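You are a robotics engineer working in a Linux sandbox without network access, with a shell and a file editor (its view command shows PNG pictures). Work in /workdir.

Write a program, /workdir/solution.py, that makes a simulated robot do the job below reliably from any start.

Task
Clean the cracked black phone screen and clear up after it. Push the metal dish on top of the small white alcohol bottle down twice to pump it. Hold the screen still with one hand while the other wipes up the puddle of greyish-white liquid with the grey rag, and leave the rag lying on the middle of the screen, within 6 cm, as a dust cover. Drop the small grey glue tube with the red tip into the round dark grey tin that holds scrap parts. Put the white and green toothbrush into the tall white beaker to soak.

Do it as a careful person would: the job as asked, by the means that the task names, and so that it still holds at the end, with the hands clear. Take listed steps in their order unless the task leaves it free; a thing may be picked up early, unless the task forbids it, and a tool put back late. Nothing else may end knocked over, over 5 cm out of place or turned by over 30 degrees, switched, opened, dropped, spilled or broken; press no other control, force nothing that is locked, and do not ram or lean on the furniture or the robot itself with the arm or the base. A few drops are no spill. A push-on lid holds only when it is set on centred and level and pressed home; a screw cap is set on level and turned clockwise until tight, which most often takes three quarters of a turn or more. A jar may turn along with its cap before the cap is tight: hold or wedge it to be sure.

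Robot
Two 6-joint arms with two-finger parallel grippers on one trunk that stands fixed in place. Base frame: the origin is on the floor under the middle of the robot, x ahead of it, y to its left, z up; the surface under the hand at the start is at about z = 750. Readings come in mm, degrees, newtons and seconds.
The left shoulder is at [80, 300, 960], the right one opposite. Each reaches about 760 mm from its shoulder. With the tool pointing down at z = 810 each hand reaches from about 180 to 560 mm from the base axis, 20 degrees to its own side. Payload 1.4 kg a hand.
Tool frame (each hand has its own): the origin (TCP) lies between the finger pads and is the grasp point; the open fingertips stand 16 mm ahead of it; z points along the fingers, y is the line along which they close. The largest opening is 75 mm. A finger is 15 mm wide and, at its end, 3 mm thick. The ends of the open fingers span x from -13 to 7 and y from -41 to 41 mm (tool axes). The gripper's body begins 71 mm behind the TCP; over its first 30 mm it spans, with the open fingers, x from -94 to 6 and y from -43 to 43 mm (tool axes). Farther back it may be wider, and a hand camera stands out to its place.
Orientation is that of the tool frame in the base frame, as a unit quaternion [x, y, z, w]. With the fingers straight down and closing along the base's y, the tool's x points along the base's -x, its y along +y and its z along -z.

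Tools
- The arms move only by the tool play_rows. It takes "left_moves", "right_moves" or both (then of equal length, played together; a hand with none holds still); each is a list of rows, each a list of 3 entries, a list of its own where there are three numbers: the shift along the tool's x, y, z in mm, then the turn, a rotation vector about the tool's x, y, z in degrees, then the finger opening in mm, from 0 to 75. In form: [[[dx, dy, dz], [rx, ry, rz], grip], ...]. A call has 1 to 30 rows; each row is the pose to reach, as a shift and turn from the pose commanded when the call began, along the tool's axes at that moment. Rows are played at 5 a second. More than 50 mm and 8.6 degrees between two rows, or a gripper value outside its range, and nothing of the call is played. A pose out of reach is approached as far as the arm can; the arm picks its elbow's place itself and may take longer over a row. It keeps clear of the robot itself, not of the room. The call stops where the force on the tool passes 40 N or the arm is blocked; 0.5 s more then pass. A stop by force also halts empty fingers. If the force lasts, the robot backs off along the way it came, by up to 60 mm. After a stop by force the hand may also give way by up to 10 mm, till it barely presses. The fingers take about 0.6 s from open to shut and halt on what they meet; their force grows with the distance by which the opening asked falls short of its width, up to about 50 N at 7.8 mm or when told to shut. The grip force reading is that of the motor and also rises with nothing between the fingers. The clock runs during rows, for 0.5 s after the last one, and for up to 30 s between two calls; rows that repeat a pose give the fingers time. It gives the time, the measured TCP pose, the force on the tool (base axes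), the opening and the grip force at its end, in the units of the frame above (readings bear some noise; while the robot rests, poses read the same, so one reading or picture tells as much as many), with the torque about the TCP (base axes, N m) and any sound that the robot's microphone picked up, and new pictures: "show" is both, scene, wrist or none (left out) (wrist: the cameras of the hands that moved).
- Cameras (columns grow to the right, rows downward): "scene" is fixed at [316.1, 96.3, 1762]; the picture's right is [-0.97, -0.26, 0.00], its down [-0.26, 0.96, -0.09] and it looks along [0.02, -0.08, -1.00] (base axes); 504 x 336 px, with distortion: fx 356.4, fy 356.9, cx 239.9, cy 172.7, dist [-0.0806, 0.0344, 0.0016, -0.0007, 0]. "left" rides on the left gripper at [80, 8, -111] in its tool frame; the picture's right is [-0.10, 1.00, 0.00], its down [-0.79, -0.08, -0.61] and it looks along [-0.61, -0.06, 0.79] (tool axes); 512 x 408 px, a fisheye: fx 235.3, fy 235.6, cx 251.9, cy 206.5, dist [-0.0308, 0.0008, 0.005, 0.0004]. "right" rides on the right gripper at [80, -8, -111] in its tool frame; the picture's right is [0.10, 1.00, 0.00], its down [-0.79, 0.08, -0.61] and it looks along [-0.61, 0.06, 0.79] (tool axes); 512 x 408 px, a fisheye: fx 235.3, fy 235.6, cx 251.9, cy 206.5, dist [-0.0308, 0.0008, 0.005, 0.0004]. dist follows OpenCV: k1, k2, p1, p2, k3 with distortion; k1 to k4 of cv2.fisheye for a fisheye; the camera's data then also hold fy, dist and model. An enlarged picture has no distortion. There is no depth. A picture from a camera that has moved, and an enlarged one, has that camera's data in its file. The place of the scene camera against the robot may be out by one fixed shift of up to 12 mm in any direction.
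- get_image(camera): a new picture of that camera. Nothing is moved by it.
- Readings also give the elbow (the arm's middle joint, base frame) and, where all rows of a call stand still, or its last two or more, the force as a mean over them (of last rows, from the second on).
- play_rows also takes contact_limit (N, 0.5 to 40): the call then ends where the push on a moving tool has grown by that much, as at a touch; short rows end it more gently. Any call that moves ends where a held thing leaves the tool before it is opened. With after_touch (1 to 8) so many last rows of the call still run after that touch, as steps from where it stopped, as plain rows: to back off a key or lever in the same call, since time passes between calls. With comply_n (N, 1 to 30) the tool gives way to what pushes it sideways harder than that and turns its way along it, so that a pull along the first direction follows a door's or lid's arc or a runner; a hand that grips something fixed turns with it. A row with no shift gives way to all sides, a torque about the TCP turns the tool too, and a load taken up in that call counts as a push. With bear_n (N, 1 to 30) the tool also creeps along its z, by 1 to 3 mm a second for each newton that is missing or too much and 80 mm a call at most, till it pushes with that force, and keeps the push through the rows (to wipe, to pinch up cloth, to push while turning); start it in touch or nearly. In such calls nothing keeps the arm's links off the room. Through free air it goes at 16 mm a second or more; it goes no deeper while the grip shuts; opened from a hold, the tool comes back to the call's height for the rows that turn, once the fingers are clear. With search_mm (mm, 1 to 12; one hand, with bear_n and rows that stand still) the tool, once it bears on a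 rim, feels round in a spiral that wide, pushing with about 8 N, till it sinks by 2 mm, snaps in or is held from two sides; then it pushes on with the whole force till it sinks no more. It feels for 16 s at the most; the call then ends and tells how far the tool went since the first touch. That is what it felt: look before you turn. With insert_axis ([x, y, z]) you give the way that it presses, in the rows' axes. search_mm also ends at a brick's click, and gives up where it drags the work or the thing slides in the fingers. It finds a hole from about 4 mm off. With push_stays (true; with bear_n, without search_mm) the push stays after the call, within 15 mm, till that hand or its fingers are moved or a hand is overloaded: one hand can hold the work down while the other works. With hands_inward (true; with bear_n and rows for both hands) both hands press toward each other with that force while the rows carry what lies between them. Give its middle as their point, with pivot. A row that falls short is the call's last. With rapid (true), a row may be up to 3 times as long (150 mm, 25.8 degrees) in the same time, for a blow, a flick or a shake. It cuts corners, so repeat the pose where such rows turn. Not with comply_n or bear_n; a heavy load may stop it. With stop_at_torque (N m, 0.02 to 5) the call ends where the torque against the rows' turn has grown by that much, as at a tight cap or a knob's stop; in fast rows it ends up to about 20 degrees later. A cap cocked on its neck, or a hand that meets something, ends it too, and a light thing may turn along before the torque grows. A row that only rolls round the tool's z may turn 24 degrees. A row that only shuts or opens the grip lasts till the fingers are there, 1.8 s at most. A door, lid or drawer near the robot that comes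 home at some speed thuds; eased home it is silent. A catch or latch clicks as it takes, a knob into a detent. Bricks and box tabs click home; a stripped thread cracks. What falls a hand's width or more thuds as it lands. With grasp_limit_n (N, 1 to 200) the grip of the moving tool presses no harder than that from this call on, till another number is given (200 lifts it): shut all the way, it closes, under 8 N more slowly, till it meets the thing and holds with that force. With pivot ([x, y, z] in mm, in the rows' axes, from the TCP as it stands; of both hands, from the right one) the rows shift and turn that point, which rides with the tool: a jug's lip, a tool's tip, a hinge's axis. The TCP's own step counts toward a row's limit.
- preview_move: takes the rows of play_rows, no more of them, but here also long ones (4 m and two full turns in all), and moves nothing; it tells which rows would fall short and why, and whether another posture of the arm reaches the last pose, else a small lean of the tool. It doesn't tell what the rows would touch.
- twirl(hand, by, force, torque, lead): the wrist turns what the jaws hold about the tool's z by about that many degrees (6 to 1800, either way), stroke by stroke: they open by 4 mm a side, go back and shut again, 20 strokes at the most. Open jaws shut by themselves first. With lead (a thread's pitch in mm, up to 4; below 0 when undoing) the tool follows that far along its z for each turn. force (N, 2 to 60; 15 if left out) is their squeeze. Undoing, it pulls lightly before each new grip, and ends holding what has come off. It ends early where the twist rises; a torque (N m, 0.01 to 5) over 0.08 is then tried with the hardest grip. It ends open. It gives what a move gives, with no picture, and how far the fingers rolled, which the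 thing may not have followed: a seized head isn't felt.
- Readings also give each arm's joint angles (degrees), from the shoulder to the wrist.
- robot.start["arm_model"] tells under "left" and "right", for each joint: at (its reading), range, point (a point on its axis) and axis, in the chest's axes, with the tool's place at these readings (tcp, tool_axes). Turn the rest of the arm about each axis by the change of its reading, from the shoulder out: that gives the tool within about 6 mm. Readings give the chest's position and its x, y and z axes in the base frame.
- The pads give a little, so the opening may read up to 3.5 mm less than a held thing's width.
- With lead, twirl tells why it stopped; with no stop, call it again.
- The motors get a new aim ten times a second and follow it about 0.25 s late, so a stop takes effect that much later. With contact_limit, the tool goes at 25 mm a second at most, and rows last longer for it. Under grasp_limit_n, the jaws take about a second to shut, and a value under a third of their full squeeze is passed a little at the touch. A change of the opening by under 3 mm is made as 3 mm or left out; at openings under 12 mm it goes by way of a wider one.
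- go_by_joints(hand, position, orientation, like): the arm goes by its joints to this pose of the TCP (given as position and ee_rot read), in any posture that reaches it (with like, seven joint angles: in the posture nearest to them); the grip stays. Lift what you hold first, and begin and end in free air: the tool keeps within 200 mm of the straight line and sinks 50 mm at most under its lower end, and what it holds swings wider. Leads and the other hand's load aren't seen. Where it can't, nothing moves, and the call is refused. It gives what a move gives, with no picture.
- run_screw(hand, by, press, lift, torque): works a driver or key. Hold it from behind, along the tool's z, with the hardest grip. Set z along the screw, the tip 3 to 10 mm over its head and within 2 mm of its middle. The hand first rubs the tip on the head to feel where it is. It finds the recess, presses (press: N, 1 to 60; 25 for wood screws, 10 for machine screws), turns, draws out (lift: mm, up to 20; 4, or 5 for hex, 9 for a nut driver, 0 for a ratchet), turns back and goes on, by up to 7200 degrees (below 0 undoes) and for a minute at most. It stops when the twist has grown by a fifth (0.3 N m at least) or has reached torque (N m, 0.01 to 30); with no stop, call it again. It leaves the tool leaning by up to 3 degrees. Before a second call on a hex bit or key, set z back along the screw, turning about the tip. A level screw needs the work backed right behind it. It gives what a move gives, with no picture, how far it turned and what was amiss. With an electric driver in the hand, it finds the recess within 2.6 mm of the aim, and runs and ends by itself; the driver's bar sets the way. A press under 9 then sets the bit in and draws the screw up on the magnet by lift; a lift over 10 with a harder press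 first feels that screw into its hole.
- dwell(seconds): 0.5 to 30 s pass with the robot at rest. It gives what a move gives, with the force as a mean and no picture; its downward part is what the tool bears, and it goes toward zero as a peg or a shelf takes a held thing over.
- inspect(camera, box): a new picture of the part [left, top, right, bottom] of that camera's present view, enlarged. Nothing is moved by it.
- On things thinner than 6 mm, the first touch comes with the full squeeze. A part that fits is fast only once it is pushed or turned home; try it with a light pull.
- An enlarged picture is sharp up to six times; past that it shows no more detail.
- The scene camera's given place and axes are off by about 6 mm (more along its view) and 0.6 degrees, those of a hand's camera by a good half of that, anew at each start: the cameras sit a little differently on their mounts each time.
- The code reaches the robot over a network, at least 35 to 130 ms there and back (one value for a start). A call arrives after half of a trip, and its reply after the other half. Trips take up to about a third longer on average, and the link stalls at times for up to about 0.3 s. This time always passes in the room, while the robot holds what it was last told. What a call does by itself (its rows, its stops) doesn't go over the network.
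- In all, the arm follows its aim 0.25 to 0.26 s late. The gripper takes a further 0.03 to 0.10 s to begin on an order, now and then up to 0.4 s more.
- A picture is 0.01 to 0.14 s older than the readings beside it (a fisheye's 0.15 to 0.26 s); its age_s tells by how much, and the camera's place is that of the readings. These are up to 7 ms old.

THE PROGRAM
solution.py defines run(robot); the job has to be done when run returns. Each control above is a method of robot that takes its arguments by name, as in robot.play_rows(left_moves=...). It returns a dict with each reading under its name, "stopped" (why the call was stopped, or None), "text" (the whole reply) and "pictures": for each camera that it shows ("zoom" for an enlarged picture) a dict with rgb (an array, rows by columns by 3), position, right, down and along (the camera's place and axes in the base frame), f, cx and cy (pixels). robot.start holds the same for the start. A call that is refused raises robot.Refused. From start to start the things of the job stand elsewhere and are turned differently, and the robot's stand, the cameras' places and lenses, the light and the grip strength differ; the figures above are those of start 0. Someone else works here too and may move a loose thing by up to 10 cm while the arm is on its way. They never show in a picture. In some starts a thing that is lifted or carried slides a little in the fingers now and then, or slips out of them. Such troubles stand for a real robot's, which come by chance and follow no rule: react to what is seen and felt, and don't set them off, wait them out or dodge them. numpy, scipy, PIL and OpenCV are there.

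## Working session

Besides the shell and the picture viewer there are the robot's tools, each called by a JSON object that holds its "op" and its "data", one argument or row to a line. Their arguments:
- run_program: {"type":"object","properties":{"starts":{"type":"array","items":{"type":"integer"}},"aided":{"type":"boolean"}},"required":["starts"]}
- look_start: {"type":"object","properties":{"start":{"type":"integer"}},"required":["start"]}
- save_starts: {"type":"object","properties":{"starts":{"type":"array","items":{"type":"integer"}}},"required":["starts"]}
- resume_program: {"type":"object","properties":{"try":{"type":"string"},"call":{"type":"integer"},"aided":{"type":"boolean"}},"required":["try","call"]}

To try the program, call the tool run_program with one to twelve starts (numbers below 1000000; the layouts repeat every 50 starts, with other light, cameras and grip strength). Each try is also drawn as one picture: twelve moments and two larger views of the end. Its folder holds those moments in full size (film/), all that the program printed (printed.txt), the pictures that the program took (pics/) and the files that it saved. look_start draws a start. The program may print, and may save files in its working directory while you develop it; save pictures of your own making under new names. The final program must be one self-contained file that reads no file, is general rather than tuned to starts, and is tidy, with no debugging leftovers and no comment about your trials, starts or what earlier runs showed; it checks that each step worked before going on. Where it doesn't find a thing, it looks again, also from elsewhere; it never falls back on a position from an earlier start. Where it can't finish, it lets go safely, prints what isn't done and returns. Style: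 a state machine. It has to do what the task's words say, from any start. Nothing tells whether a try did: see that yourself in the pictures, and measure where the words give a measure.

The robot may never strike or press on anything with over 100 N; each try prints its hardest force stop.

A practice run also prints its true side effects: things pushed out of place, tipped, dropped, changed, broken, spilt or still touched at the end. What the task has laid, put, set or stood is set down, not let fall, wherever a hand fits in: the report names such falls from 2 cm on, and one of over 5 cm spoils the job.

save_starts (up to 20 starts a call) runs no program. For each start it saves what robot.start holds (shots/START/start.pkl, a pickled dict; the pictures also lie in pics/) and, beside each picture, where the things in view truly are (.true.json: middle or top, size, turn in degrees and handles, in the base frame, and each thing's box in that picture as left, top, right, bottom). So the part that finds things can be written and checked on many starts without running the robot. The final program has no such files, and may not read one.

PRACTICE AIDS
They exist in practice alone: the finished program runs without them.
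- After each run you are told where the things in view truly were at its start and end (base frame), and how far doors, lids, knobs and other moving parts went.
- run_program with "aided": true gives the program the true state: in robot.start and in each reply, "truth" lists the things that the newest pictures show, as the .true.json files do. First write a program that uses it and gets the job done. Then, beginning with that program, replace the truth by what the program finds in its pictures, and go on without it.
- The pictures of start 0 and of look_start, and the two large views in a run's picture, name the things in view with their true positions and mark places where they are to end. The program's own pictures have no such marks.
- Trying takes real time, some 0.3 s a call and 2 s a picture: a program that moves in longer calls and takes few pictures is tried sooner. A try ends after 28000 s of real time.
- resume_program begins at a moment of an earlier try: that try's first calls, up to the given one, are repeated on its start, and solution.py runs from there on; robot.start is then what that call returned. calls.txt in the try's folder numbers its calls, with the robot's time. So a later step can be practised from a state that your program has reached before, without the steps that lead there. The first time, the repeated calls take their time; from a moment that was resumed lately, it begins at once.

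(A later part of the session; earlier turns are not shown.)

```bash
cd /workdir; cat src/p3_find.py
```

```text
# ---------------------------------------------------------------------------------- finding things

def strip(start, end, inner, outer, step=1.5):
    """Points along a thing's length, on both sides of its axis between two distances from it."""
    across = np.arange(inner, outer + 0.01, step)
    return box_points(np.arange(start, end + 0.01, step), np.r_[-across, across], [0])[:, :2]


def frame(inset):
    """Points round the screen's edge, that far inside it."""
    length, width = SCREEN_HALF - inset
    return np.r_[strip(-length + 6, length - 6, width, width, 3), strip(-width + 6, width - 6, length, length, 3)[:, ::-1]]


# A pattern lists (points in the thing's own frame, the colour expected there, weight).
SCREEN_PATTERN = [(np.r_[frame(3), frame(7)], "dark", 0.5), (frame(2), "other", 1.5),
                  (np.r_[frame(-2), frame(-5)], "ground", 3), (strip(-60, 60, 4, 20, 8), "other", 0.7)]
TUBE_PATTERN = [(strip(19.5, 25.5, 0.75, 1.5), "red", 1.5), (strip(-26, 5, 0.75, 2.25), "other", 1.5),
                (strip(7, 16, 0.5, 0.5), "other", 0.3), (strip(-15, -5, 0.75, 2.25), "pale", 0.4),
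                (strip(-27, 27, 6.5, 8), "ground", 1.5), (strip(-34, -31, 1, 3), "ground", 0.2)]
BRUSH_PATTERN = [(strip(-38, -12, 0.75, 3.75), "green", 1), (strip(-40, -10, 1, 6), "brush", 0.7),
                 (strip(-64, -46, 1, 3), "brush", 0.5), (strip(-8, 16, 1, 3), "brush", 0.7),
                 (strip(18, 40, 0.75, 1.5), "brush", 0.7), (strip(43, 65, 1, 4), "other", 0.7),
                 (strip(0, 40, 9, 10.5), "ground", 0.8), (strip(18, 36, 6, 7.5), "ground", 0.5),
                 (strip(44, 66, 10, 11.5), "ground", 0.3), (strip(72, 77, 1, 4), "ground", 0.3)]


def around(place, reach):
    return np.array([place[:2] - reach, place[:2] + reach])


def find_pattern(plan, pattern, starts, needed):
    """The best fit of a pattern among these rough places, or None if it scores under what is needed."""
    seen = plan.seen.astype(np.float32)
    images = {name: cv2.GaussianBlur((2 * getattr(plan.colours, name) - 1) * seen, (0, 0), 0.8 / plan.step)
              for _, name, _ in pattern}
    total = sum(weight for _, _, weight in pattern)

    def score(poses, images=images):
        x, y, yaw = np.atleast_2d(poses).T[:, :, None]
        c, s = np.cos(np.radians(yaw)), np.sin(np.radians(yaw))
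        result = 0
        for points, name, weight in pattern:
            u, v = points.T
            cells = [(x + c * u - s * v - plan.area[0, 0]) / plan.step, (y + s * u + c * v - plan.area[0, 1]) / plan.step]
            result = result + weight * ndimage.map_coordinates(images[name], cells, order=1).mean(1)
        return result / total

    if not len(starts):
        return None
    starts = np.asarray(starts, float)
    fits = [minimize(lambda pose: -score(pose)[0], start, method="Nelder-Mead",
                     options={"initial_simplex": start + np.r_[[[0, 0, 0]], 3 * np.eye(3)], "xatol": 0.1, "fatol": 1e-3})
            for start in starts[np.argsort(-score(starts))[:4]]]
    best = min(fits, key=lambda fit: fit.fun)
    in_sight = score(best.x, dict.fromkeys(images, seen))[0]
    trace("pattern", -best.fun / max(in_sight, .01), in_sight)
    if in_sight < 0.6 or -best.fun < needed * in_sight:
        return None
    return Thing(at_height(best.x, plan.z), best.x[2])


def opened(mask, width):
    """The mask without what is narrower than this many cells."""
    return cv2.morphologyEx(np.uint8(mask), cv2.MORPH_OPEN, np.ones((width, width), np.uint8)) > 0


def blobs(plan, mask, least, most):
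    """The middles of the mask's patches whose area lies between these bounds."""
    _, _, stats, middles = cv2.connectedComponentsWithStats((mask & plan.seen).astype(np.uint8))
    areas = stats[1:, cv2.CC_STAT_AREA] * plan.step ** 2
    return plan.place(middles[1:][(areas > least) & (areas < most)][:, ::-1])


def thick_spots(plan, mask, least, most):
    """Places that lie deepest inside the mask, between these distances from its edge."""
    depth = cv2.distanceTransform((mask & plan.seen).astype(np.uint8), cv2.DIST_L2, 5) * plan.step
    ridge = (depth >= ndimage.maximum_filter(depth, 5)) & (depth > least) & (depth < most)
    return blobs(plan, ridge, 0, np.inf)


def find_screen(views, area, hidden=()):
    """The screen; its yaw points to its left end."""
    plan = Plan(views, area, SCREEN_Z, 1.0, hidden)
    solid = cv2.blur(plan.colours.other, (41, 41)) > 0.9
    rough = (solid & (cv2.blur(plan.colours.mat, (121, 121)) > 0.12) & (cv2.blur(plan.colours.dark, (81, 81)) > 0.12))
    starts = [(x, y, yaw) for x, y, _ in plan.points[::7, ::7][rough[::7, ::7]] for yaw in range(0, 180, 10)]
    screen = find_pattern(plan, SCREEN_PATTERN, starts, 0.6)
    return screen and Thing(screen.place, screen.yaw % 180)


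def screen_scale(views, screen):
    """How much too large the screen shows in these views, measured between the thin bright rims at its ends."""
    plan = Plan(views, around(screen.place, 110), SCREEN_Z, 0.4)
    offsets, length = np.arange(-5, 5, 0.1) + SCREEN_HALF[0], 0.0
    for side in (-1, 1):
        points = np.array([[screen.point(side * d, across) for d in offsets] for across in range(-28, 29, 2)])
        redness = np.median(plan.read(plan.rgb[..., 0], points), 0)
        length += offsets[np.argmin(ndimage.gaussian_filter1d(redness, 7, order=2, mode="nearest"))]
    trace("length", length)
    return np.clip(length / (2 * SCREEN_HALF[0] + 0.2), 0.97, 1.03)


def find_tube(views, area, hidden=()):
    """A red tip on a slim grey body, on the side of the bench that the left hand serves."""
    plan = Plan(views, area, TABLE_Z + 4, 0.8, hidden)
    tips = blobs(plan, (plan.colours.red > 0.5) & (plan.points[..., 1] > LEFT_HAND_LIMIT), 12, 220)
    starts = [(*(tip - 22.5 * heading(yaw))[:2], yaw) for tip in tips for yaw in range(0, 360, 6)]
    tube = find_pattern(plan, TUBE_PATTERN, starts, 0.5)
    if tube is None:
        return None
    tip, label = ([tube.point(*place) for place in strip(*span, 1, 1)] for span in ((19.5, 25.5), (-15, -5)))
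    return tube if min(plan.share(plan.colours.red, tip), plan.share(plan.colours.pale, label)) > 0.5 else None


def find_brush(views, area, hidden=()):
    plan = Plan(views, area, BRUSH_Z, 1.0, hidden)
    bellies = [*blobs(plan, plan.colours.green > 0.5, 60, 900), *thick_spots(plan, plan.colours.brush > 0.5, 5, 13)]
    starts = [(*(belly + 26 * heading(yaw))[:2], yaw) for belly in bellies for yaw in range(0, 360, 4)]
    return find_pattern(plan, BRUSH_PATTERN, starts, 0.45)


def find_rims(plan, radius, least_in_sight=0.45):
    """Round edges of this radius in the plan's level, best first, each with the share of it that shows."""
    image = plan.texture(0.9 / plan.step)
    gx, gy = (cv2.Sobel(image, cv2.CV_32F, a, 1 - a) / 8 / plan.step for a in (0, 1))
    xx, xy, yy = ((a * b).sum(2) for a, b in ((gx, gx), (gx, gy), (gy, gy)))
    seen = cv2.erode(plan.seen.astype(np.float32), np.ones((5, 5)))
    gain = seen / (xx + yy + 0.03 ** 2)
    reach = int(radius / plan.step) + 5
    x, y = np.mgrid[-reach:reach + 1, -reach:reach + 1] * plan.step
    r = np.hypot(x, y) + 1e-6
    ring = np.exp(-0.5 * ((r - radius) / 1.1) ** 2)
    ring /= ring.sum()

    def summed(image, kernel):
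        return cv2.filter2D(image, -1, kernel.astype(np.float32), borderType=cv2.BORDER_CONSTANT)

    votes = summed((xx - yy) * gain, ring * (x * x - y * y) / r ** 2) + summed(xy * gain, ring * 4 * x * y / r ** 2)
    in_sight = summed(seen, ring)
    cells = np.argwhere((votes == ndimage.maximum_filter(votes, 9)) & (in_sight > least_in_sight) & (votes > 0.15))
    cells = sorted(map(tuple, cells), key=lambda cell: -votes[cell] / np.sqrt(in_sight[cell]))[:12]
    return [(plan.place(cell), votes[cell] / in_sight[cell]) for cell in cells]


def disc(centre, inner, outer):
    return np.concatenate([circle(centre, radius) for radius in np.linspace(inner, outer, 4)])


def find_beaker(views, area, hidden=()):
    plan = Plan(views, area, BEAKER_TOP, 1.0, hidden)
    for centre, quality in find_rims(plan, BEAKER_RADIUS, 0.3):
        trace("beaker", centre, quality, plan.share(plan.colours.pale, circle(centre, BEAKER_RADIUS - 1)), plan.share(plan.colours.other, disc(centre, 10, 42)))
        if (quality > 0.5 and plan.share(plan.colours.pale, circle(centre, BEAKER_RADIUS - 1)) > 0.75
                and plan.share(plan.colours.other, disc(centre, 10, 42)) > 0.85):
            return Thing(centre)
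    return None


def find_tin(views, area, hidden=()):
    plan = Plan(views, area, TABLE_Z + TIN_HEIGHT, 1.0, hidden)
    for centre, quality in find_rims(plan, TIN_RADIUS):
        inside = disc(centre, 8, 35)
        trace("tin", centre, quality, plan.share(plan.colours.other, inside), plan.share(plan.colours.light, inside), plan.share(plan.colours.ground, circle(centre, TIN_RADIUS + 5)))
        if (quality > 0.4 and plan.share(plan.colours.other, inside) > 0.75
                and plan.share(plan.colours.light, inside) < 0.65
                and plan.share(plan.colours.ground, circle(centre, TIN_RADIUS + 5)) > 0.25):
            return Thing(centre)
    return None


def find_dish(views, area, hidden=()):
    plan = Plan(views, area, DISH_TOP, 0.8, hidden)
    for centre, quality in find_rims(plan, DISH_RADIUS):
        bottle = np.concatenate([disc(at_height(centre, z), 24, 30) for z in (765, 785, 805)])
        trace("dish", centre, quality, plan.share(plan.colours.brush, bottle), plan.share(plan.colours.pale, bottle), plan.share(plan.colours.other, disc(centre, 5, 20)))
        if (quality > 0.45 and plan.share(plan.colours.pale, bottle) > 0.6
                and plan.share(plan.colours.other, disc(centre, 5, 20)) > 0.85):
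            return Thing(centre)
    return None


def find_rag(views, area, hidden=()):
    """The thickest grey patch that is no larger than the rag and lies on the mat or the screen."""
    plan = Plan(views, area, MAT_Z + 15, 1.0, hidden)
    grey = (cv2.GaussianBlur(plan.colours.pale, (0, 0), 1.0) > 0.5) & plan.seen
    grey = cv2.morphologyEx(grey.astype(np.uint8), cv2.MORPH_CLOSE, np.ones((3, 3), np.uint8))
    grey = cv2.morphologyEx(grey, cv2.MORPH_OPEN, cv2.getStructuringElement(cv2.MORPH_ELLIPSE, (13, 13)))
    count, labels = cv2.connectedComponents(grey)
    best, thickest = None, 11.0
    for label in range(1, count):
        patch = (labels == label).astype(np.uint8)
        thickness = cv2.distanceTransform(patch, cv2.DIST_L2, 5).max()
        border = (cv2.dilate(patch, np.ones((25, 25), np.uint8)) > patch) & plan.seen
        on_mat = plan.colours.mat[border].sum() > 0.6 * plan.colours.ground[border].sum()
        if 900 < patch.sum() < 14000 and thickness > thickest and on_mat:
            points = plan.points[patch > 0]
            spread, ways = np.linalg.eigh(np.cov(points[:, :2].T))
            best, thickest = Thing(points.mean(0), yaw_of(ways[:, 1]), tuple(np.sqrt(12 * spread[::-1]))), thickness
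    return best


def wet_spots(looks, screen):
    """The places on the screen, in its own frame, that show greyish-white in every look that reaches them.

    A lamp's glare lies elsewhere from each side, so it drops out."""
    wet, clean = False, False
    for views in looks:
        plan = Plan(views, around(screen.place, 100), SCREEN_Z, 1.0)
        inside = np.all(np.abs(screen.local(plan.points)) < SCREEN_HALF - 2.5, -1) & plan.seen
        pale = (plan.colours.pale > 0.5) & (plan.colours.light > 0.36)
        wet, clean = wet | (inside & pale), clean | (inside & ~pale)
    return screen.local(plan.points[opened(wet & ~clean, 3)])


def colour_within(views, vessel, radius, colour):
    """The area of a colour that shows within a vessel's rim."""
    plan = Plan(views, around(vessel.place, radius + 10), vessel.place[2], 0.8)
    within = (apart(plan.points, vessel.place) < radius - 2) & plan.seen
    area = np.sum(getattr(plan.colours, colour)[within] > 0.5) * plan.step ** 2
    trace("within", colour, area)
    return area


class Room(Plan):
    """A plan of the bench that tells where there is room round the brush. Whatever is wide is taken to be tall."""

    def __init__(self, views, brush, screen):
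        super().__init__(views, BENCH, MAT_Z, 1.0)
        taken = (self.colours.ground < 0.5) & ~self.behind(brush.corners(BRUSH_HALF + 3, 11, [MAT_Z, MAT_Z + 15]))
        taken = opened(taken, 3) | ~self.seen
        on_table = self.points[..., 0] > np.percentile(self.points[..., 0][~taken], 0.5) + 10
        bulk = taken & on_table
        if screen:
            bulk &= ~self.behind(screen.corners(*SCREEN_HALF + 20, [SCREEN_Z]))
        self.to_anything, self.to_bulk = (cv2.distanceTransform(np.uint8(~mask), cv2.DIST_L2, 5)
                                          for mask in (taken, opened(bulk, 45)))

    def distance(self, image, points):
        return ndimage.map_coordinates(image, np.moveaxis(points[..., :2] - self.area[0], -1, 0), order=1)

    def free(self, points):
        """How far these places are from anything that lies on the bench."""
        return self.distance(self.to_anything, points)

    def clearance(self, points):
        """The least gap between the low ones of these points and anything tall."""
        return self.distance(self.to_bulk, points[points[:, 2] < TABLE_Z + 110]).min()


FINDERS = {"screen": find_screen, "beaker": find_beaker, "dish": find_dish, "tin": find_tin, "tube": find_tube,
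           "brush": find_brush, "rag": find_rag}
SIZES = {"screen": 90, "beaker": 60, "dish": 75, "tin": 50, "tube": 35, "brush": 75, "rag": 45}  # round their middles
```

```bash
cd /workdir; cat src/p4_arm.py
```

```text
# -------------------------------------------------------------------------------------------- arms

class Kinematics:
    """An arm's joints, as its readings count them."""

    def __init__(self, start, name):
        model, chest = start["arm_model"][name], np.array(start["chest position"])
        self.real = np.linalg.norm(model["axis"], axis=1) > 0.5
        self.rest, limits = np.array(model["at"])[self.real], np.array(model["range"])[self.real]
        self.pivots, self.shafts = np.array(model["point"])[self.real] + chest, np.array(model["axis"])[self.real]
        self.tool = np.array(model["tcp"]) + chest, Rotation.from_matrix(np.array(model["tool_axes"]).T).as_matrix()
        self.low, self.high = limits[:, 0] + [0, 0, 15, 0, 0, 0], limits[:, 1]

    def forward(self, joints):
        """The tool's position and axes, and each joint's pivot and shaft."""
        rotation, shift, pivots, shafts = np.eye(3), np.zeros(3), [], []
        for pivot, shaft, step in zip(self.pivots, self.shafts, turn(self.shafts * (joints - self.rest)[:, None])):
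            pivots.append(rotation @ pivot + shift)
            shafts.append(rotation @ shaft)
            rotation = rotation @ step
            shift = pivots[-1] - rotation @ pivot
        return rotation @ self.tool[0] + shift, rotation @ self.tool[1], np.array(pivots), np.array(shafts)

    def inverse(self, position, axes, joints=None):
        """The joints nearest to a pose, and whether they reach it."""
        joints = self.rest if joints is None else joints
        for _ in range(20):
            at, facing, pivots, shafts = self.forward(joints)
            miss = np.r_[position - at, 3 * turn_of(axes @ facing.T)]
            if np.linalg.norm(miss) < 0.05:
                return joints, True
            slope = np.r_[np.radians(np.cross(shafts, at - pivots).T), 3 * shafts.T]
            step = np.linalg.solve(slope.T @ slope + 0.005 * np.eye(6), slope.T @ miss)
            joints = np.clip(joints + step * min(1, 25 / np.abs(step).max()), self.low, self.high)
        return joints, False

    def roomy(self, joints):
        """Whether every joint is well within its range and the elbow is far from straight."""
        return np.all(joints > self.low + [5, 5, 20, 5, 5, 7]) and np.all(joints < self.high - [5, 5, 5, 4, 5, 7])

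    def give(self, joints, force):
        """By how much the soft joints must be led for the fingertips to push with this force."""
        at, axes, pivots, shafts = self.forward(joints)
        return np.degrees(np.cross(shafts, at + FINGER_TIP * axes[:, 2] - pivots) @ force / 1000 / JOINT_STIFFNESS)


class Link:
    """The robot, with the newest readings kept at hand."""

    def __init__(self, robot):
        self.robot, self.readings = robot, robot.start

    def call(self, control, **arguments):
        try:
            reply = getattr(self.robot, control)(**arguments)
        except self.robot.Refused as refusal:
            raise Trouble(f"{control} was refused ({refusal})") from refusal
        if "left_position" in reply:
            self.readings = reply
        return reply


class Arm:
    """One arm, moved in the chart's frame.

    The readings miss the true pose. That error is modelled (joint offsets, sag, a shift and turn of the chart
    and of the tool) and refined by a Kalman filter with each picture that can be matched against the chart."""

    ERROR_SPREAD = np.r_[1, 1, 1, 2, 2, 3, 0, 0.7, 0.7, 2, 2, 0, 9, 9, 4, 0.4, 0.4, 0.6, 2, 2, 2, 1.5, 1.5, 1.5]
    ERROR_DRIFT = np.r_[0.08, 0.08, 0.08, 0.15, 0.15, 0.15, np.zeros(6), 0.6, 0.6, 0.6, 0.1, 0.1, 0.1, np.zeros(6)]

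    def __init__(self, link, name):
        self.link, self.name, self.side = link, name, 1 if name == "left" else -1
        self.kinematics = Kinematics(link.readings, name)
        self.grip = min(self.opening(), 75.0)
        self.lag, self.lead = np.zeros(6), np.zeros(6)  # command less reading: by friction, and for a push
        self.load, self.taken_at = NOTHING, None  # points of what it holds, in the tool frame, and whence
        self.error, self.doubt = np.zeros(len(self.ERROR_SPREAD)), np.diag(self.ERROR_SPREAD ** 2)
        *self.mount, self.mount_quality = fit_mount(link.readings["pictures"][name], *self.read_pose(), self.grip)

    # -- where it is

    def read(self, what):
        return np.array(self.link.readings[f"{self.name}_{what}"], float)

    def read_pose(self):
        return self.read("position"), Rotation.from_quat(self.read("ee_rot")).as_matrix()

    def joints(self):
        return self.kinematics.inverse(*self.read_pose(), self.read("joint angles")[self.kinematics.real])[0]

    def opening(self):
        return float(self.read("gripper_width"))

    def sensitivity(self, joints):
        """How each term of the error model shifts and turns the tool."""
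        at, axes, pivots, shafts = self.kinematics.forward(joints)
        by_joint = np.r_[np.radians(np.cross(shafts, at - pivots).T), shafts.T]
        load = np.sum(np.cross(at + axes @ [-44, 0, -110] - pivots, -UP) * shafts, 1) / 300
        by_chart = np.eye(6)
        by_chart[:3, 3:] = np.radians(np.cross(np.eye(3), at - [400, 0, TABLE_Z]).T)
        return np.c_[by_joint, by_joint * load, by_chart, np.kron(np.eye(2), axes)]

    def pose(self, joints=None):
        """Where the tool truly is, now or at these joints."""
        joints = self.joints() if joints is None else joints
        position, axes = self.kinematics.forward(joints)[:2]
        change = self.sensitivity(joints) @ self.error
        return position + change[:3], turn(change[3:]) @ axes

    def tips(self):
        position, axes = self.pose()
        return position + FINGER_TIP * axes[:, 2]

    def solve(self, position, axes):
        """The joints at which the tool is truly in this pose, or None if it cannot be."""
        joints = self.kinematics.inverse(position, axes)[0]
        for _ in range(2):
            change = self.sensitivity(joints) @ self.error
            joints, reached = self.kinematics.inverse(position - change[:3], turn(-change[3:]) @ axes, joints)
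            if not reached:
                return None
        return joints

    def aim(self, position, axes):
        joints = self.solve(position, axes)
        if joints is None:
            raise Trouble(f"a place is out of the {self.name} arm's reach")
        return joints

    def reaches(self, position, axes):
        if position[0] + np.min(hand_points(0) @ axes[0]) < BODY_FRONT:
            return False
        joints = self.solve(position, axes)
        return joints is not None and self.kinematics.roomy(joints)

    def bearing(self, place):
        return yaw_of(place - self.kinematics.pivots[0])

    # -- moving

    def path(self, position, axes, stride=35, joints=None):
        """Joints to pass on the straight way to a pose, easing in and out; the tool turns as its joints allow."""
        joints, goal = self.joints() if joints is None else joints, self.aim(position, axes)
        start, end, travel = self.kinematics.forward(joints)[0], self.kinematics.forward(goal)[0], goal - joints
        turning = np.linalg.norm([abs(travel[0]) + abs(travel[5]), travel[1:4].sum(), travel[4]])
        count = int(1.6 * max(np.linalg.norm(end - start) / stride, turning / 6)) + 3
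        way = [joints]
        for share in (1 - np.cos(np.pi * np.arange(1, count + 1) / count)) / 2:
            facing = self.kinematics.forward(joints + travel * share)[1]
            following, reached = self.kinematics.inverse(start + (end - start) * share, facing, way[-1])
            if not reached:
                return [joints + travel * share for share in np.linspace(0, 1, 2 * count)[1:]]
            way.append(following)
        return way[1:]

    def play(self, way, push=(0, 0, 0), **options):
        """Passes these joints, each led by what friction holds it back, and ends pushing with that force."""
        joints, lag, rows = self.joints(), self.lag, []
        position, axes = self.kinematics.forward(joints + lag + self.lead)[:2]
        leads = np.linspace(self.lead, self.kinematics.give(way[-1], push), len(way) + 1)[1:]
        for following, lead in zip(way, leads):
            lag, joints = np.clip(lag + 4 * (following - joints), -JOINT_FRICTION, JOINT_FRICTION), following
            place, facing = self.kinematics.forward(joints + lag + lead)[:2]
            rows.append([(axes.T @ (place - position)).tolist(), turn_of(axes.T @ facing).tolist(), float(self.grip)])
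        stopped = self.link.call("play_rows", **{f"{self.name}_moves": rows}, **options)["stopped"]
        trailing = joints + lag + leads[-1] - self.joints()
        self.lag = np.clip(trailing, -JOINT_FRICTION, JOINT_FRICTION) * (not stopped)
        self.lead = (trailing - self.lag) * (np.any(push) and not stopped and "bear_n" not in options)
        trace("play", self.name, len(rows), np.array(push), {k: v for k, v in options.items() if k != "insert_axis"}, "tips", self.tips(), "miss", self.read_pose()[0] - self.kinematics.forward(joints)[0], "F", self.read("wrist_force"), "w", self.opening(), stopped, self.link.readings["time_s"])
        if stopped:
            dropped = len(self.load) and self.opening() < 1.5
            raise (Trouble if dropped else Hindered)(f"the {self.name} arm {stopped}")

    def move(self, position, axes=None, stride=35, within=np.inf):
        """Goes straight to a pose through free air and, if asked, works off what friction leaves."""
        axes, misses = self.pose()[1] if axes is None else axes, [np.inf]
        while len(misses) < 5:
            way = self.path(position, axes, stride)
            for first in range(0, len(way), 30):
                self.play(way[first:first + 30])
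            misses.append(np.linalg.norm(self.pose()[0] - position))
            if misses[-1] < within:
                return
            if misses[-1] > max(0.75 * misses[-2], within + 5):
                raise Hindered(f"something holds the {self.name} hand back")

    def rise(self, height, stride=20):
        """Takes any push away and goes straight up."""
        if np.any(self.lead):
            self.play([self.joints()] * 4)
        self.move(self.pose()[0] + height * UP, stride=stride)

    def bear(self, force, way):
        """Passes these joints while the tool keeps pushing down with that force."""
        self.play(way, bear_n=force, insert_axis=(self.read_pose()[1].T @ -UP).tolist())

    def set_grip(self, opening, rows=2, **options):
        self.grip = opening
        self.play([self.joints()] * rows, **options)

    def grasp(self, points, force):
        """Shuts the fingers on a thing with these points, lifts it and checks that it came along."""
        opening = self.grip
        self.set_grip(0, 6, grasp_limit_n=force)
        position, axes = self.pose()
        self.load, self.taken_at = (points - position) @ axes, (position, axes, opening)
        self.check_load()
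        self.rise(45, 12)
        self.check_load()

    def check_load(self):
        if self.opening() < 1.5:
            raise Trouble(f"the {self.name} hand is empty")

    def release(self, opening):
        self.load = NOTHING
        self.set_grip(opening, 4)

    # -- seeing

    def hide_in(self, view):
        """Marks what this hand and its load cover in a view."""
        position, axes = self.pose()
        parts = [finger_corners(self.opening(), side) for side in (-1, 1)] + [box_points([8, -94], [-50, 50], [-66, -200])]
        for part in parts + [self.load] * (len(self.load) > 0):
            view.hide(position + part @ axes.T, 3)

    def view(self, picture):
        """This hand's picture with the camera's best known pose."""
        view, (position, axes) = View(picture), self.pose()
        view.position, view.axes = position + axes @ self.mount[0], axes @ self.mount[1]
        rows, columns = np.indices(view.usable.shape)
        view.usable[np.hypot(columns - view.centre[0], rows - view.centre[1]) > 1.02 * view.focal[0]] = 0
        self.hide_in(view)
        return view

    def learn(self, charts, view):
        """Matches a view against the charts and refines the error model by it."""
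        effect = self.sensitivity(self.joints())
        self.doubt = self.doubt + np.diag(self.ERROR_DRIFT ** 2)
        expected = effect @ self.doubt @ effect.T
        found = register(charts, view, self.pose()[0], expected)
        trace("learn", self.name, self.pose()[0], "sd", np.sqrt(np.diag(expected)), "->", found and found[0], found and np.sqrt(np.diag(found[1])))
        if found:
            gain = self.doubt @ effect.T @ np.linalg.inv(expected)
            self.error = self.error + gain @ found[0]
            self.doubt = self.doubt - gain @ (expected - found[1]) @ gain.T
        return bool(found)

    def look(self, charts):
        view = self.view(self.link.call("get_image", camera=self.name)["pictures"][self.name])
        self.learn(charts, view)
        return view


@dataclass
class Reach:
    """A way to put the fingertips to a thing: how far from its middle, at what height and how turned."""
    offset: np.ndarray
    level: float
    axes: np.ndarray
    opening: float = 0.0
    aligned: bool = False  # offset and axes are given against the thing's yaw

    def pose(self, thing, lift=0.0):
        spin = turn(thing.yaw * self.aligned * UP)
        axes = spin @ self.axes
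        return at_height(thing.place + spin @ self.offset, self.level + lift) - FINGER_TIP * axes[:, 2], axes

    def points(self, thing):
        position, axes = self.pose(thing)
        return position + hand_points(self.opening) @ axes.T


def pinch(along, ground, flip, tilt, opening):
    """A reach across a slim thing, with the lower corner of the fingertips at the ground's height."""
    return Reach(along * heading(0), ground + 7.5 * abs(np.sin(np.radians(tilt))), attitude(flip, tilt), opening, True)


def clearance(points, solids, rings=()):
    """The least gap between points and upright cylinders, each given as (place, radius, top); rings are hollow."""
    gaps = [np.maximum(apart(points, place) - radius, points[:, 2] - top).min() for place, radius, top in solids]
    gaps += [np.maximum(np.abs(apart(points, place) - radius) - 2, points[:, 2] - top).min() for place, radius, top in rings]
    return min(gaps, default=np.inf)
```

```bash
cd /workdir; sed -n 1,420p src/p5_job.py
```

```text
# --------------------------------------------------------------------------------------- the bench

class Bench:
    """What is known of the bench, and the ways to look at it and to move over it."""

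    SHAPES = {"beaker": (BEAKER_RADIUS + 1, BEAKER_TOP), "dish": (BOTTLE_RADIUS, DISH_TOP),
              "tin": (TIN_RADIUS + 1, TABLE_Z + TIN_HEIGHT), "rag": (36, MAT_Z + 32)}

    def __init__(self, robot):
        self.link = Link(robot)
        self.left, self.right = Arm(self.link, "left"), Arm(self.link, "right")
        self.things, self.charts, self.camera_lift = {}, None, 0.0
        self.puddle = np.zeros((0, 2))  # in the screen's frame
        self.aimed, self.shunned = None, []  # the pose last closed in on, and those at which a hand was hindered

    # -- seeing

    def scene_view(self, picture):
        view = View(picture)
        view.position[2] += self.camera_lift
        return view

    def clear_views(self):
        """With the hands out of its way, the scene camera's picture and enlarged ones that cover the work area."""
        for arm in (self.left, self.right):
            self.park(arm)
        whole = self.scene_view(self.link.call("get_image", camera="scene")["pictures"]["scene"])
        size = np.array(whole.rgb.shape[1::-1])
        tile = np.round(size / 3)
        pixels = whole.project(box_points(np.arange(*WORK_AREA[:, 0], 15), np.arange(*WORK_AREA[:, 1], 15), [TABLE_Z]))
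        low, high = np.maximum(pixels.min(0) - 4, 0), np.minimum(pixels.max(0) + 4, size)
        counts = np.maximum(np.ceil((high - low - 8) / (tile - 8)), 1).astype(int)
        views = [whole]
        for corner in itertools.product(*map(np.linspace, low, high - tile, counts)):
            corner = np.clip(np.round(corner), 0, size - tile)
            if np.all((pixels > corner + 6) & (pixels < corner + tile - 6), 1).sum() > 12:
                box = [int(value) for value in (*corner, *(corner + tile))]
                views.append(self.scene_view(self.link.call("inspect", camera="scene", box=box)["pictures"]["zoom"]))
        return views

    def outline(self, name):
        """Corners of a convex body round a tall thing."""
        radius, top = self.SHAPES[name]
        return np.concatenate([circle(at_height(self.things[name].place, z), radius + 2) for z in (TABLE_Z, top)])

    def spot(self, name, views, area):
        """Looks for a thing in these views, leaving out what may pass for it, and notes where it is."""
        lookalikes = {"rag": ("beaker", "dish"), "tin": ("beaker",), "dish": ("beaker",)}.get(name, ())
        hidden = [self.outline(other) for other in lookalikes if other in self.things]
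        found = None
        if name == "rag" and len(self.puddle):
            puddle = np.array([self.things["screen"].point(*place) for place in self.puddle[::7]])
            found = find_rag(views, area, hidden + [puddle])
        found = found or FINDERS[name](views, area, hidden)
        trace("spot", name, found)
        if found:
            self.things[name] = found
        return found

    def sight(self, name, views):
        """Looks for a thing where it was, and then farther round."""
        place = self.things[name].place
        return (self.spot(name, views, around(place, SIZES[name] + 25))
                or self.spot(name, views, around(place, SIZES[name] + 125)))

    def search(self, name):
        """Looks for a thing all over the bench: with the scene camera, then with the hands' cameras."""
        views = self.clear_views()
        if name != "beaker":
            self.spot("beaker", views, BENCH)
        if self.spot(name, views, BENCH):
            return True
        for arm in (self.left, self.right):
            for x, y, tilt in ((400, 230, 10), (400, 60, 10), (560, 130, 45)):
                self.travel(arm, np.array([x, y * arm.side, 950.0]), attitude(arm.bearing([x, y * arm.side, 0]), tilt))
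                if self.spot(name, [arm.look(self.charts)], BENCH):
                    return True
            self.park(arm)
        return False

    def locate(self, name, anew=False):
        if (anew or name not in self.things) and not self.search(name):
            raise Trouble(f"the {name} is nowhere to be seen")
        return self.things[name]

    def make_charts(self):
        """Finds the things with the scene camera, whose height the screen's known length corrects."""
        first, views = self.link.robot.start, self.clear_views()
        if self.spot("screen", views, BENCH):
            height = views[0].position[2] - SCREEN_Z
            lift = height / screen_scale(views, self.things["screen"]) - height
            self.camera_lift += lift
            for view in views:
                view.position[2] += lift
        for name in FINDERS:
            if self.spot(name, views, BENCH) and name == "screen":
                self.puddle = wet_spots([views], self.things["screen"])
        tall = [self.outline(name) for name in self.SHAPES if name in self.things]
        self.charts = [Chart(views, 2.5, 8, 7, tall), Chart(views, 1.25, 10, 13, tall)]
        now, self.link.readings = self.link.readings, first
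        for arm in (self.left, self.right):
            arm.learn(self.charts, arm.view(first["pictures"][arm.name]))
        self.link.readings = now

    # -- moving

    def obstacles(self, but=None):
        return [(self.things[name].place, *shape) for name, shape in self.SHAPES.items()
                if name in self.things and name != but]

    def raised(self, arm, position, axes, level):
        """A pose within reach at that level, as nearly over this one as can be."""
        bearing = arm.bearing(position)
        for back, tilt in sorted(itertools.product(range(0, 130, 20), (0, 12, 24, 36)), key=sum):
            pose = at_height(position - back * heading(bearing), level), turn(-tilt * heading(bearing + 90)) @ axes
            if arm.reaches(*pose):
                return pose
        return position, axes

    def travel(self, arm, position, axes):
        """Goes to a pose by a way that is high enough for the hand and its load to clear what stands on the bench."""
        points, routes = np.r_[hand_points(max(arm.opening(), arm.grip)), arm.load], []
        start, goal = arm.pose(), (position, axes)
        for level in min(start[0][2], position[2]) + np.arange(0, 260, 25):
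            ends = [self.raised(arm, *end, level) if level > end[0][2] + 5 else end for end in (start, goal)]
            way = [arm.pose(joints) for joints in arm.path(*ends[1], 45, arm.solve(*ends[0]))]
            swept = np.concatenate([place + points @ facing.T for place, facing in ends + way])
            routes.append((min(clearance(swept, self.obstacles()), swept[:, 2].min() - MAT_Z - 10), ends))
            if routes[-1][0] > 25:
                break
        gap, ends = max(routes, key=lambda route: route[0])
        trace("travel", arm.name, position, "levels", len(routes), "gap", gap)
        if gap < 10:
            raise Trouble(f"the {arm.name} hand has no clear way")
        for stop in [end for end in ends if end is not start and end is not goal] + [goal]:
            arm.move(*stop)

    def park(self, arm):
        place = np.array([300.0, 325.0 * arm.side, 1080.0])
        if np.linalg.norm(arm.pose()[0] - place) > 30:
            self.travel(arm, place, attitude(0, 35))

    def best(self, arm, thing, options, lift):
        """Of (merit, reach) pairs, the best reach that the arm can take up, also from that much higher, or None.

        A nearly straight elbow counts against a reach, because the arm settles badly there; so does being
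        like one that was hindered before."""
        chosen, highest = None, -np.inf
        for merit, reach in sorted(options, key=lambda option: -option[0]):
            if merit < highest:
                break
            position, axes = reach.pose(thing)
            if arm.reaches(position, axes) and arm.reaches(*reach.pose(thing, lift)):
                merit -= 0.6 * max(56 - arm.aim(position, axes)[2], 0)
                merit -= 15 * sum(apart(position, place) < 30 and np.linalg.norm(turn_of(axes @ facing.T)) < 12
                                  for place, facing in self.shunned)
                if merit > highest:
                    chosen, highest = reach, merit
        trace("best", highest, chosen and (chosen.offset, chosen.opening, arm.aim(*chosen.pose(thing))))
        return chosen

    def close_in(self, arm, name, plan, high, low, beside=None):
        """Brings the hand low over a thing, finding it anew on the way down; gives the reach that plan chose.

        If the thing, or the one beside it, has been moved, the way is planned again."""
        names, missed = [name] + [beside] * (beside in self.things), 0
        for _ in range(5):
            planned = {each: self.locate(each) for each in names}
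            reach = plan(planned[name])
            if reach is None:
                raise Trouble(f"the {arm.name} hand has no room at the {name}")
            self.aimed = reach.pose(planned[name])
            arm.grip = arm.grip if len(arm.load) else reach.opening
            self.travel(arm, *reach.pose(planned[name], high))
            for lift in (high, low):
                if lift == low:
                    arm.move(*reach.pose(self.things[name], low), stride=20)
                view = arm.look(self.charts)
                seen = [self.sight(each, [view]) for each in names][0]
                if not all(self.things[each].stays(planned[each], reach.aligned) for each in names):
                    break
                if not seen and missed < 1 + (lift == high):
                    missed += 1
                    self.locate(name, anew=lift == high)
                    break
            else:
                return reach
        raise Trouble(f"the {arm.name} hand could not close in on the {name}")

    def put_back(self, arm):
        position, axes, opening = arm.taken_at
        self.travel(arm, position + 45 * UP, axes)
        with suppress(Trouble):
            arm.move(position + 2 * UP, axes, stride=10)
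        arm.release(opening)
        arm.rise(45)

    # -- planning

    def plan_pump(self, dish):
        """The dish lies far out behind the beaker: the hand comes in on a slant, with its flat side down, and
        presses a little off the middle if that gives it more room."""
        arm, options = self.left, []
        bearing, rolls = arm.bearing(dish.place), (-120, -110, -100, -90, -75, 75, 90, 105)
        for swing, tilt, roll, aside in itertools.product(range(-35, 26, 5), range(25, 76, 5), rolls, (0, 8)):
            reach = Reach(aside * heading(bearing + 120), DISH_TOP - DISH_STROKE, attitude(bearing + swing, tilt, 0, roll))
            gap = clearance(reach.points(dish), self.obstacles("dish"))
            if gap > 5:
                awkward = 0.2 * tilt + 0.1 * abs(swing) + 0.05 * abs(abs(roll) - 90) + 0.4 * aside
                options.append((min(gap, 22) - awkward, reach))
        return self.best(arm, dish, options, 75)

    def plan_hold(self, screen):
        """Shut fingers on the screen's left end, with the hand leaning away from the one that wipes."""
        options = [(-abs(tilt) - abs(spin), Reach(62 * heading(0), SCREEN_Z, attitude(spin - 90, tilt, -28), 0, True))
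                   for tilt in (0, 10, 20, 30) for spin in (0, -15, 15)]
        return self.best(self.left, screen, options, 70)

    def plan_rag(self, rag):
        """The fingers close across the folded rag's shorter side."""
        options = []
        for spin, tilt in itertools.product(range(0, 360, 15), (0, 15)):
            reach = Reach(0 * UP, MAT_Z + 8, attitude(rag.yaw + spin, tilt), 62)
            gap = clearance(reach.points(rag), self.obstacles("rag"))
            if gap > 5:
                options.append((10 * np.cos(np.radians(2 * spin)) + 5 * heading(rag.yaw + spin)[0] - tilt, reach))
        return self.best(self.right, rag, options, 75)

    def plan_tube(self, tube):
        options = []
        for along, flip, tilt, opening in itertools.product((-14, -8, -2), (0, 180), (-10, 0, 10, 20, 30), (30, 22)):
            reach = pinch(along, TABLE_Z, flip, tilt, opening)
            gap = clearance(reach.points(tube), self.obstacles())
            if gap > 2:
                options.append((min(gap, 14) - 0.15 * abs(tilt) - 0.2 * abs(along + 8) + 0.3 * opening, reach))
        return self.best(self.left, tube, options, 75)

    def plan_tin(self, tin):
        """The held tube lies level in the middle of the tin, just over the parts in it."""
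        arm, options = self.left, []
        for spin in range(0, 360, 15):
            axes = turn(spin * UP) @ arm.taken_at[1]
            middle = axes @ (arm.load.mean(0) - FINGER_TIP * UP)
            reach = Reach(-middle, TABLE_Z + 21 - middle[2], axes, 18)
            gap = clearance(reach.points(tin), self.obstacles("tin"))
            if gap > 5:
                facing = -axes[:, 0] @ heading(arm.bearing(tin.place))
                options.append((min(gap, 25) + 5 * facing, reach))
        return self.best(arm, tin, options, 80)

    def brush_reaches(self, brush, room, head_first):
        """Reaches for the brush with their merits. Only with its head toward the hand's camera, and the fingers
        slanting toward that head, can the wrist stand it on its head in the beaker."""
        if head_first:
            reaches = [(-0.3 * abs(along + 34) - 0.5 * abs(tilt + 20), pinch(along, MAT_Z + 1, 180, tilt, 36))
                       for along in (-40, -34, -28) for tilt in (-20, -12)]
        else:
            reaches = [(-0.1 * abs(along + 12) - 0.1 * tilt, pinch(along, MAT_Z + 2.5, flip, tilt, 32))
                       for along in (-20, -12, -6, 0) for tilt in (0, 12) for flip in (0, 180)]
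        options = []
        for merit, reach in reaches:
            fingers = [brush.point(reach.offset[0] + a, b) for a in (-6, 6) for b in (-19, -14, 14, 19)]
            free, gap = room.free(np.array(fingers)).min(), room.clearance(reach.points(brush))
            if clearance(reach.points(brush), self.obstacles()) > 6 and (free > 2 and gap > 40 or not head_first):
                options.append((merit + min(free, 6) + 0.3 * min(gap, 40), reach))
        return options

    def plan_brush(self, brush, room):
        return (self.best(self.right, brush, self.brush_reaches(brush, room, True), 75)
                or self.best(self.right, brush, self.brush_reaches(brush, room, False), 75))

    def plan_turn(self, brush, reach, room):
        """A free place where the brush can be laid down from this grip and taken again head first."""
        arm = self.right
        places = box_points(np.arange(-160, 161, 8), np.arange(-160, 241, 8), [0]) + brush.place
        ranked = []
        for yaw in range(0, 360, 6):
            line = places[:, None] + np.linspace(-BRUSH_HALF, BRUSH_HALF, 15)[:, None] * heading(yaw)
            free = (room.free(line) - np.interp(range(15), [0, 2, 7, 9], [10, 21, 21, 8])).min(1)
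            off_bearing = np.abs((yaw - yaw_of((places - arm.kinematics.pivots[0]).T) + 180) % 360 - 180)
            merit = np.minimum(free, 14) - 0.02 * apart(places, brush.place) - 0.1 * np.abs(off_bearing - 90)
            ranked += [(merit[i], Thing(places[i], yaw)) for i in np.flatnonzero((free > 2) & (abs(off_bearing - 90) < 30))]
        again = pinch(-34, MAT_Z, 180, -20, 36)
        roomy = (laid for _, laid in sorted(ranked, key=lambda entry: -entry[0])
                 if min(room.clearance(each.points(laid)) for each in (reach, again)) > 55)
        for laid in itertools.islice(roomy, 150):
            if (clearance(reach.points(laid), self.obstacles()) > 10 and arm.reaches(*reach.pose(laid))
                    and arm.reaches(*reach.pose(laid, 50)) and self.best(arm, laid, self.brush_reaches(laid, room, True), 75)):
                trace("lay at", laid, len(ranked))
                return laid
        raise Trouble("there is no free place to turn the brush on")

    def plan_soak(self, beaker):
        """The held brush stands steeply on its head in the beaker, leaning away from the hand."""
        arm, options = self.right, []
        tail, head = arm.load[:4].mean(0), arm.load[4:].mean(0)
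        for swing, tilt in itertools.product(range(-30, 31, 10), range(40, 76, 4)):
            axes = attitude(arm.bearing(beaker.place) + swing, tilt)
            steepness = np.degrees(np.arcsin((axes @ (tail - head))[2] / (2 * BRUSH_HALF)))
            tips = axes @ (FINGER_TIP * UP - head)
            reach = Reach(0.6 * tips, BEAKER_FLOOR + 3 + tips[2], axes, 32)
            gap = clearance(reach.points(beaker), self.obstacles("beaker"), [(beaker.place, BEAKER_RADIUS - 1, BEAKER_TOP)])
            if gap > 3:
                options.append((min(gap, 16) - 0.6 * abs(steepness - 78) - 0.1 * abs(swing), reach))
        return self.best(arm, beaker, options, 135)


# ----------------------------------------------------------------------------------------- the job

class Job(Bench):
    """The state machine: each state is a method that does one step, checks it and names the next state.

    The job falls into parts, listed by their first states. After trouble the hands are freed and the part
    begins again."""

    TRIES = 4
    PARTS = {"survey": "look over the bench", "pump": "pump the alcohol bottle twice",
             "take_rag": "wipe the screen and leave the rag on its middle",
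             "take_tube": "drop the glue tube into the tin", "take_brush": "put the toothbrush into the beaker",
             "review": "clear the hands and check the bench"}

    def __init__(self, robot):
        super().__init__(robot)
        self.part, self.trouble, self.tries = None, None, Counter()
        self.done, self.undone = set(), {}
        self.strokes, self.wiping_rounds, self.wiped = 0, 0, False
        self.room, self.brush_reach, self.brush_turns = None, None, 0

    def work(self):
        state = "choose"
        while state != "end":
            trace("STATE", state)
            try:
                state = getattr(self, state)()
            except Exception as trouble:
                trace("TROUBLE", trouble if isinstance(trouble, Trouble) else traceback.format_exc())
                state, self.trouble = "recover", trouble
        for part, reason in self.undone.items():
            print(f"Not done: {self.PARTS[part]} ({reason}).")
        if not self.undone:
            print("The job is done.")

    def choose(self):
        """Begins the first part that is neither done nor given up."""
        for part in self.PARTS:
            if part not in self.done and part not in self.undone:
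                if self.tries[part] < self.TRIES and "survey" not in self.undone:
                    self.part = part
                    self.tries[part] += 1
                    return part
                self.undone[part] = self.trouble
        return "end"

    def tick_off(self):
        self.done.add(self.part)
        return "choose"

    def recover(self):
        for arm, step in itertools.product((self.right, self.left), (self.let_go, self.park)):
            with suppress(Exception):
                step(arm)
        lost = {"pump": "dish", "take_rag": "rag", "take_tube": "tube", "take_brush": "brush"}.get(self.part)
        self.things.pop(lost, None)
        if isinstance(self.trouble, Hindered) and self.aimed:
            self.shunned.append(self.aimed)
        return "choose"

    def let_go(self, arm):
        """Lifts a hand off the work and sets down what it still holds."""
        if arm.opening() < 1.5:
            arm.load = NOTHING
        if arm.tips()[2] < BEAKER_TOP + 30:
            with suppress(Trouble):
                arm.rise(45)
        if len(arm.load):
            self.put_back(arm)

    def survey(self):
        self.make_charts()
        self.locate("beaker")
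        return "tick_off"

    # -- the pump

    def pump(self):
        arm = self.left
        reach = self.close_in(arm, "dish", self.plan_pump, 75, 44, beside="beaker")
        dish = self.things["dish"]
        while self.strokes < 2:
            arm.move(*reach.pose(dish, DISH_STROKE + 8), stride=12)
            arm.play(arm.path(*reach.pose(dish), 5), push=-6 * UP)
            depth = DISH_TOP - arm.tips()[2]
            if depth < DISH_STROKE + 1:
                with suppress(Trouble):  # a stop here only tells that the dish is home
                    arm.play(arm.path(*reach.pose(dish), 5), push=-7.5 * UP)
                depth = max(depth, DISH_TOP - arm.tips()[2])
            trace("depth", depth, apart(arm.tips(), dish.place))
            if not 2 < depth < DISH_STROKE + 13 or apart(arm.tips(), dish.place) > DISH_RADIUS:
                raise Trouble("the fingers did not press the dish home")
            self.strokes += 1
            arm.rise(45)
        return "tick_off"

    # -- the screen

    def take_rag(self):
        arm = self.right
        self.locate("screen")
        reach = self.close_in(arm, "rag", self.plan_rag, 75, 38)
        arm.move(*reach.pose(self.things.pop("rag")), stride=10, within=4)
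        position, axes = arm.pose()
        arm.grasp(position + box_points([-32, 32], [-22, 22], [-8, 24]) @ axes.T, 200)
        self.travel(arm, *self.over_screen(-125, 0, 60))
        return "hold_screen"

    def hold_screen(self):
        arm = self.left
        reach = self.close_in(arm, "screen", self.plan_hold, 70, 25)
        screen = self.things["screen"]
        arm.move(*reach.pose(screen, 5), stride=8)
```

```bash
cd /workdir; sed -n '421,$p' src/p5_job.py
```

```text
        arm.play(arm.path(*reach.pose(screen), 2), push=-8 * UP)
        arm.look(self.charts)
        self.check_hold()
        self.travel(self.right, *self.over_screen(-110, 0, 60))
        return "lay_rag" if self.wiped else "wipe"

    def check_hold(self):
        tips = self.left.tips()
        on_it = np.all(np.abs(self.things["screen"].local(tips)) < SCREEN_HALF - 4) and abs(tips[2] - SCREEN_Z) < 7
        if not on_it or self.left.read("wrist_force")[2] < 3:
            raise Trouble("the left hand does not hold the screen down")

    def over_screen(self, along, across, height):
        """The wiping hand's pose with its fingertips over a place on the screen, leaning away from the other hand."""
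        return Reach(np.array([along, across, 0]), SCREEN_Z + height, attitude(-90, 0, 12), 0, True).pose(self.things["screen"])

    def scrub(self, first, last, across):
        """Rubs twice to and fro along one lane of the screen."""
        arm = self.right
        self.check_hold()
        arm.move(*self.over_screen(first, across, 28))
        arm.move(*self.over_screen(first, across, 8), stride=10)
        arm.bear(2, [arm.joints()] * 4)
        height = arm.tips()[2] - SCREEN_Z
        shares = (1 - np.cos(np.pi * np.arange(1, 29) / 7)) / 2
        arm.bear(2, [arm.aim(*self.over_screen(first + (last - first) * share, across, height)) for share in shares])
        arm.rise(32)
        arm.check_load()

    def wet_left(self):
        """What both hands' cameras still show wet, with the rag drawn aside."""
        self.right.move(*self.over_screen(-110, 0, 60))
        views = [arm.look(self.charts) for arm in (self.left, self.right)]
        self.right.hide_in(views[0])
        self.left.hide_in(views[1])
        wet = wet_spots([[view] for view in views], self.things["screen"])
        return wet[wet[:, 0] < 35]

    def wipe(self):
        """Scrubs in lanes wherever liquid shows, round after round till none is left."""
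        wet = self.puddle if len(self.puddle) else np.array([[-50.0, -30.0], [5.0, 30.0]])
        (first, near), (last, far) = wet.min(0) - [8, 0], wet.max(0) + [12, 0]
        near, far = np.clip([near, far], -23, 23)
        for across in np.linspace(near, far, int((far - near) / 17) + 2):
            self.scrub(np.clip(first, -66, -20), np.clip(last, -30, 14), across)
        self.puddle = self.wet_left()
        trace("wet left", len(self.puddle))
        self.wiping_rounds += 1
        if len(self.puddle) >= 12:
            if self.wiping_rounds < self.TRIES:
                return "wipe"
            self.undone[self.part] = "some liquid still shows on the screen"
        self.wiped, self.puddle = True, self.puddle[:0]
        return "lay_rag"

    def lay_rag(self):
        arm = self.right
        arm.move(*self.over_screen(2, 0, 35))
        arm.move(*self.over_screen(2, 0, 7), stride=10)
        arm.release(45)
        arm.rise(70)
        view = arm.look(self.charts)
        self.park(arm)
        self.left.rise(55)
        if not self.rag_on_screen([view]) and not self.rag_on_screen(self.clear_views()):
            raise Trouble("the rag does not lie on the middle of the screen")
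        return "tick_off"

    def rag_on_screen(self, views):
        middle = self.things["screen"].place
        rag = self.spot("rag", views, around(middle, 110))
        return rag is not None and apart(rag.place, middle) < 42

    # -- the tube

    def take_tube(self):
        arm = self.left
        self.locate("tin")
        if self.tries[self.part] > 1 and self.tube_in_tin(self.clear_views()):
            return "tick_off"
        reach = self.close_in(arm, "tube", self.plan_tube, 75, 30, beside="tin")
        tube = self.things["tube"]
        arm.move(*reach.pose(tube, 12), stride=10, within=2.5)
        arm.move(*reach.pose(tube, -2), stride=6)
        arm.grasp(tube.corners(28, 4, [TABLE_Z, TABLE_Z + 7.5]), 15)
        return "drop_tube"

    def drop_tube(self):
        arm = self.left
        reach = self.close_in(arm, "tin", self.plan_tin, 75, 32)
        tin = self.things["tin"]
        arm.move(*reach.pose(tin, 24), stride=10, within=3)
        arm.move(*reach.pose(tin), stride=8)
        arm.check_load()
        arm.release(reach.opening)
        arm.rise(75)
        if not self.tube_in_tin([arm.look(self.charts)]) and not self.tube_in_tin(self.clear_views()):
            raise Trouble("the tube does not show in the tin")
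        return "tick_off"

    def tube_in_tin(self, views):
        tin = self.sight("tin", views) or self.things["tin"]
        return colour_within(views, tin, TIN_RADIUS, "red") > 8

    # -- the brush

    def take_brush(self):
        views = self.clear_views()
        if self.brush_in_beaker(views):
            return "tick_off"
        self.spot("brush", views, BENCH)
        self.room = Room(views, self.locate("brush"), self.things.get("screen"))
        self.brush_turns = 0
        return "grip_brush"

    def grip_brush(self):
        arm = self.right
        self.brush_reach = reach = self.close_in(arm, "brush", lambda brush: self.plan_brush(brush, self.room), 75, 30)
        brush = self.things["brush"]
        arm.move(*reach.pose(brush, 16), stride=10, within=2)
        arm.move(*reach.pose(brush), stride=6)
        arm.grasp(brush.corners(BRUSH_HALF, 8, [MAT_Z + 1, MAT_Z + 13]), 30)
        head_first = arm.load[4:, 0].mean() > 80
        return "soak_brush" if head_first else "turn_brush"

    def turn_brush(self):
        """Lays the brush down again so that it can be taken head first."""
        arm, reach = self.right, self.brush_reach
        self.brush_turns += 1
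        if self.brush_turns > 2:
            raise Trouble("the brush cannot be taken head first")
        laid = self.plan_turn(self.things["brush"], reach, self.room)
        self.travel(arm, *reach.pose(laid, 45))
        arm.look(self.charts)
        arm.move(*reach.pose(laid, 15), stride=10, within=3)
        arm.move(*reach.pose(laid), stride=6)
        arm.check_load()
        arm.release(reach.opening)
        arm.rise(45)
        self.things["brush"] = laid
        return "grip_brush"

    def soak_brush(self):
        arm = self.right
        reach = self.close_in(arm, "beaker", self.plan_soak, 135, 125)
        beaker = self.things["beaker"]
        arm.move(*reach.pose(beaker, 60), stride=12, within=6)
        arm.move(*reach.pose(beaker, 15), stride=10)
        arm.move(*reach.pose(beaker), stride=6)
        arm.check_load()
        arm.release(reach.opening)
        position, axes = arm.pose()
        arm.move(position - 30 * axes[:, 2] + 30 * UP, stride=12)
        if not self.brush_in_beaker(self.clear_views()):
            raise Trouble("the brush does not show in the beaker")
        return "tick_off"

    def brush_in_beaker(self, views):
        beaker = self.sight("beaker", views) or self.things["beaker"]
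        return colour_within(views, beaker, BEAKER_RADIUS, "green") > 40

    # -- the end

    def review(self):
        """With the hands clear, looks whether all that was done still holds; what does not is done again."""
        views = self.clear_views()
        results = {"take_rag": self.rag_on_screen, "take_tube": self.tube_in_tin, "take_brush": self.brush_in_beaker}
        spoilt = {part for part in self.done & set(results)
                  if not results[part](views) and self.spot(part.removeprefix("take_"), views, BENCH)}
        if spoilt:
            self.done -= spoilt
            raise Trouble("a thing has not stayed where it was put")
        return "tick_off"


def run(robot):
    Job(robot).work()
```

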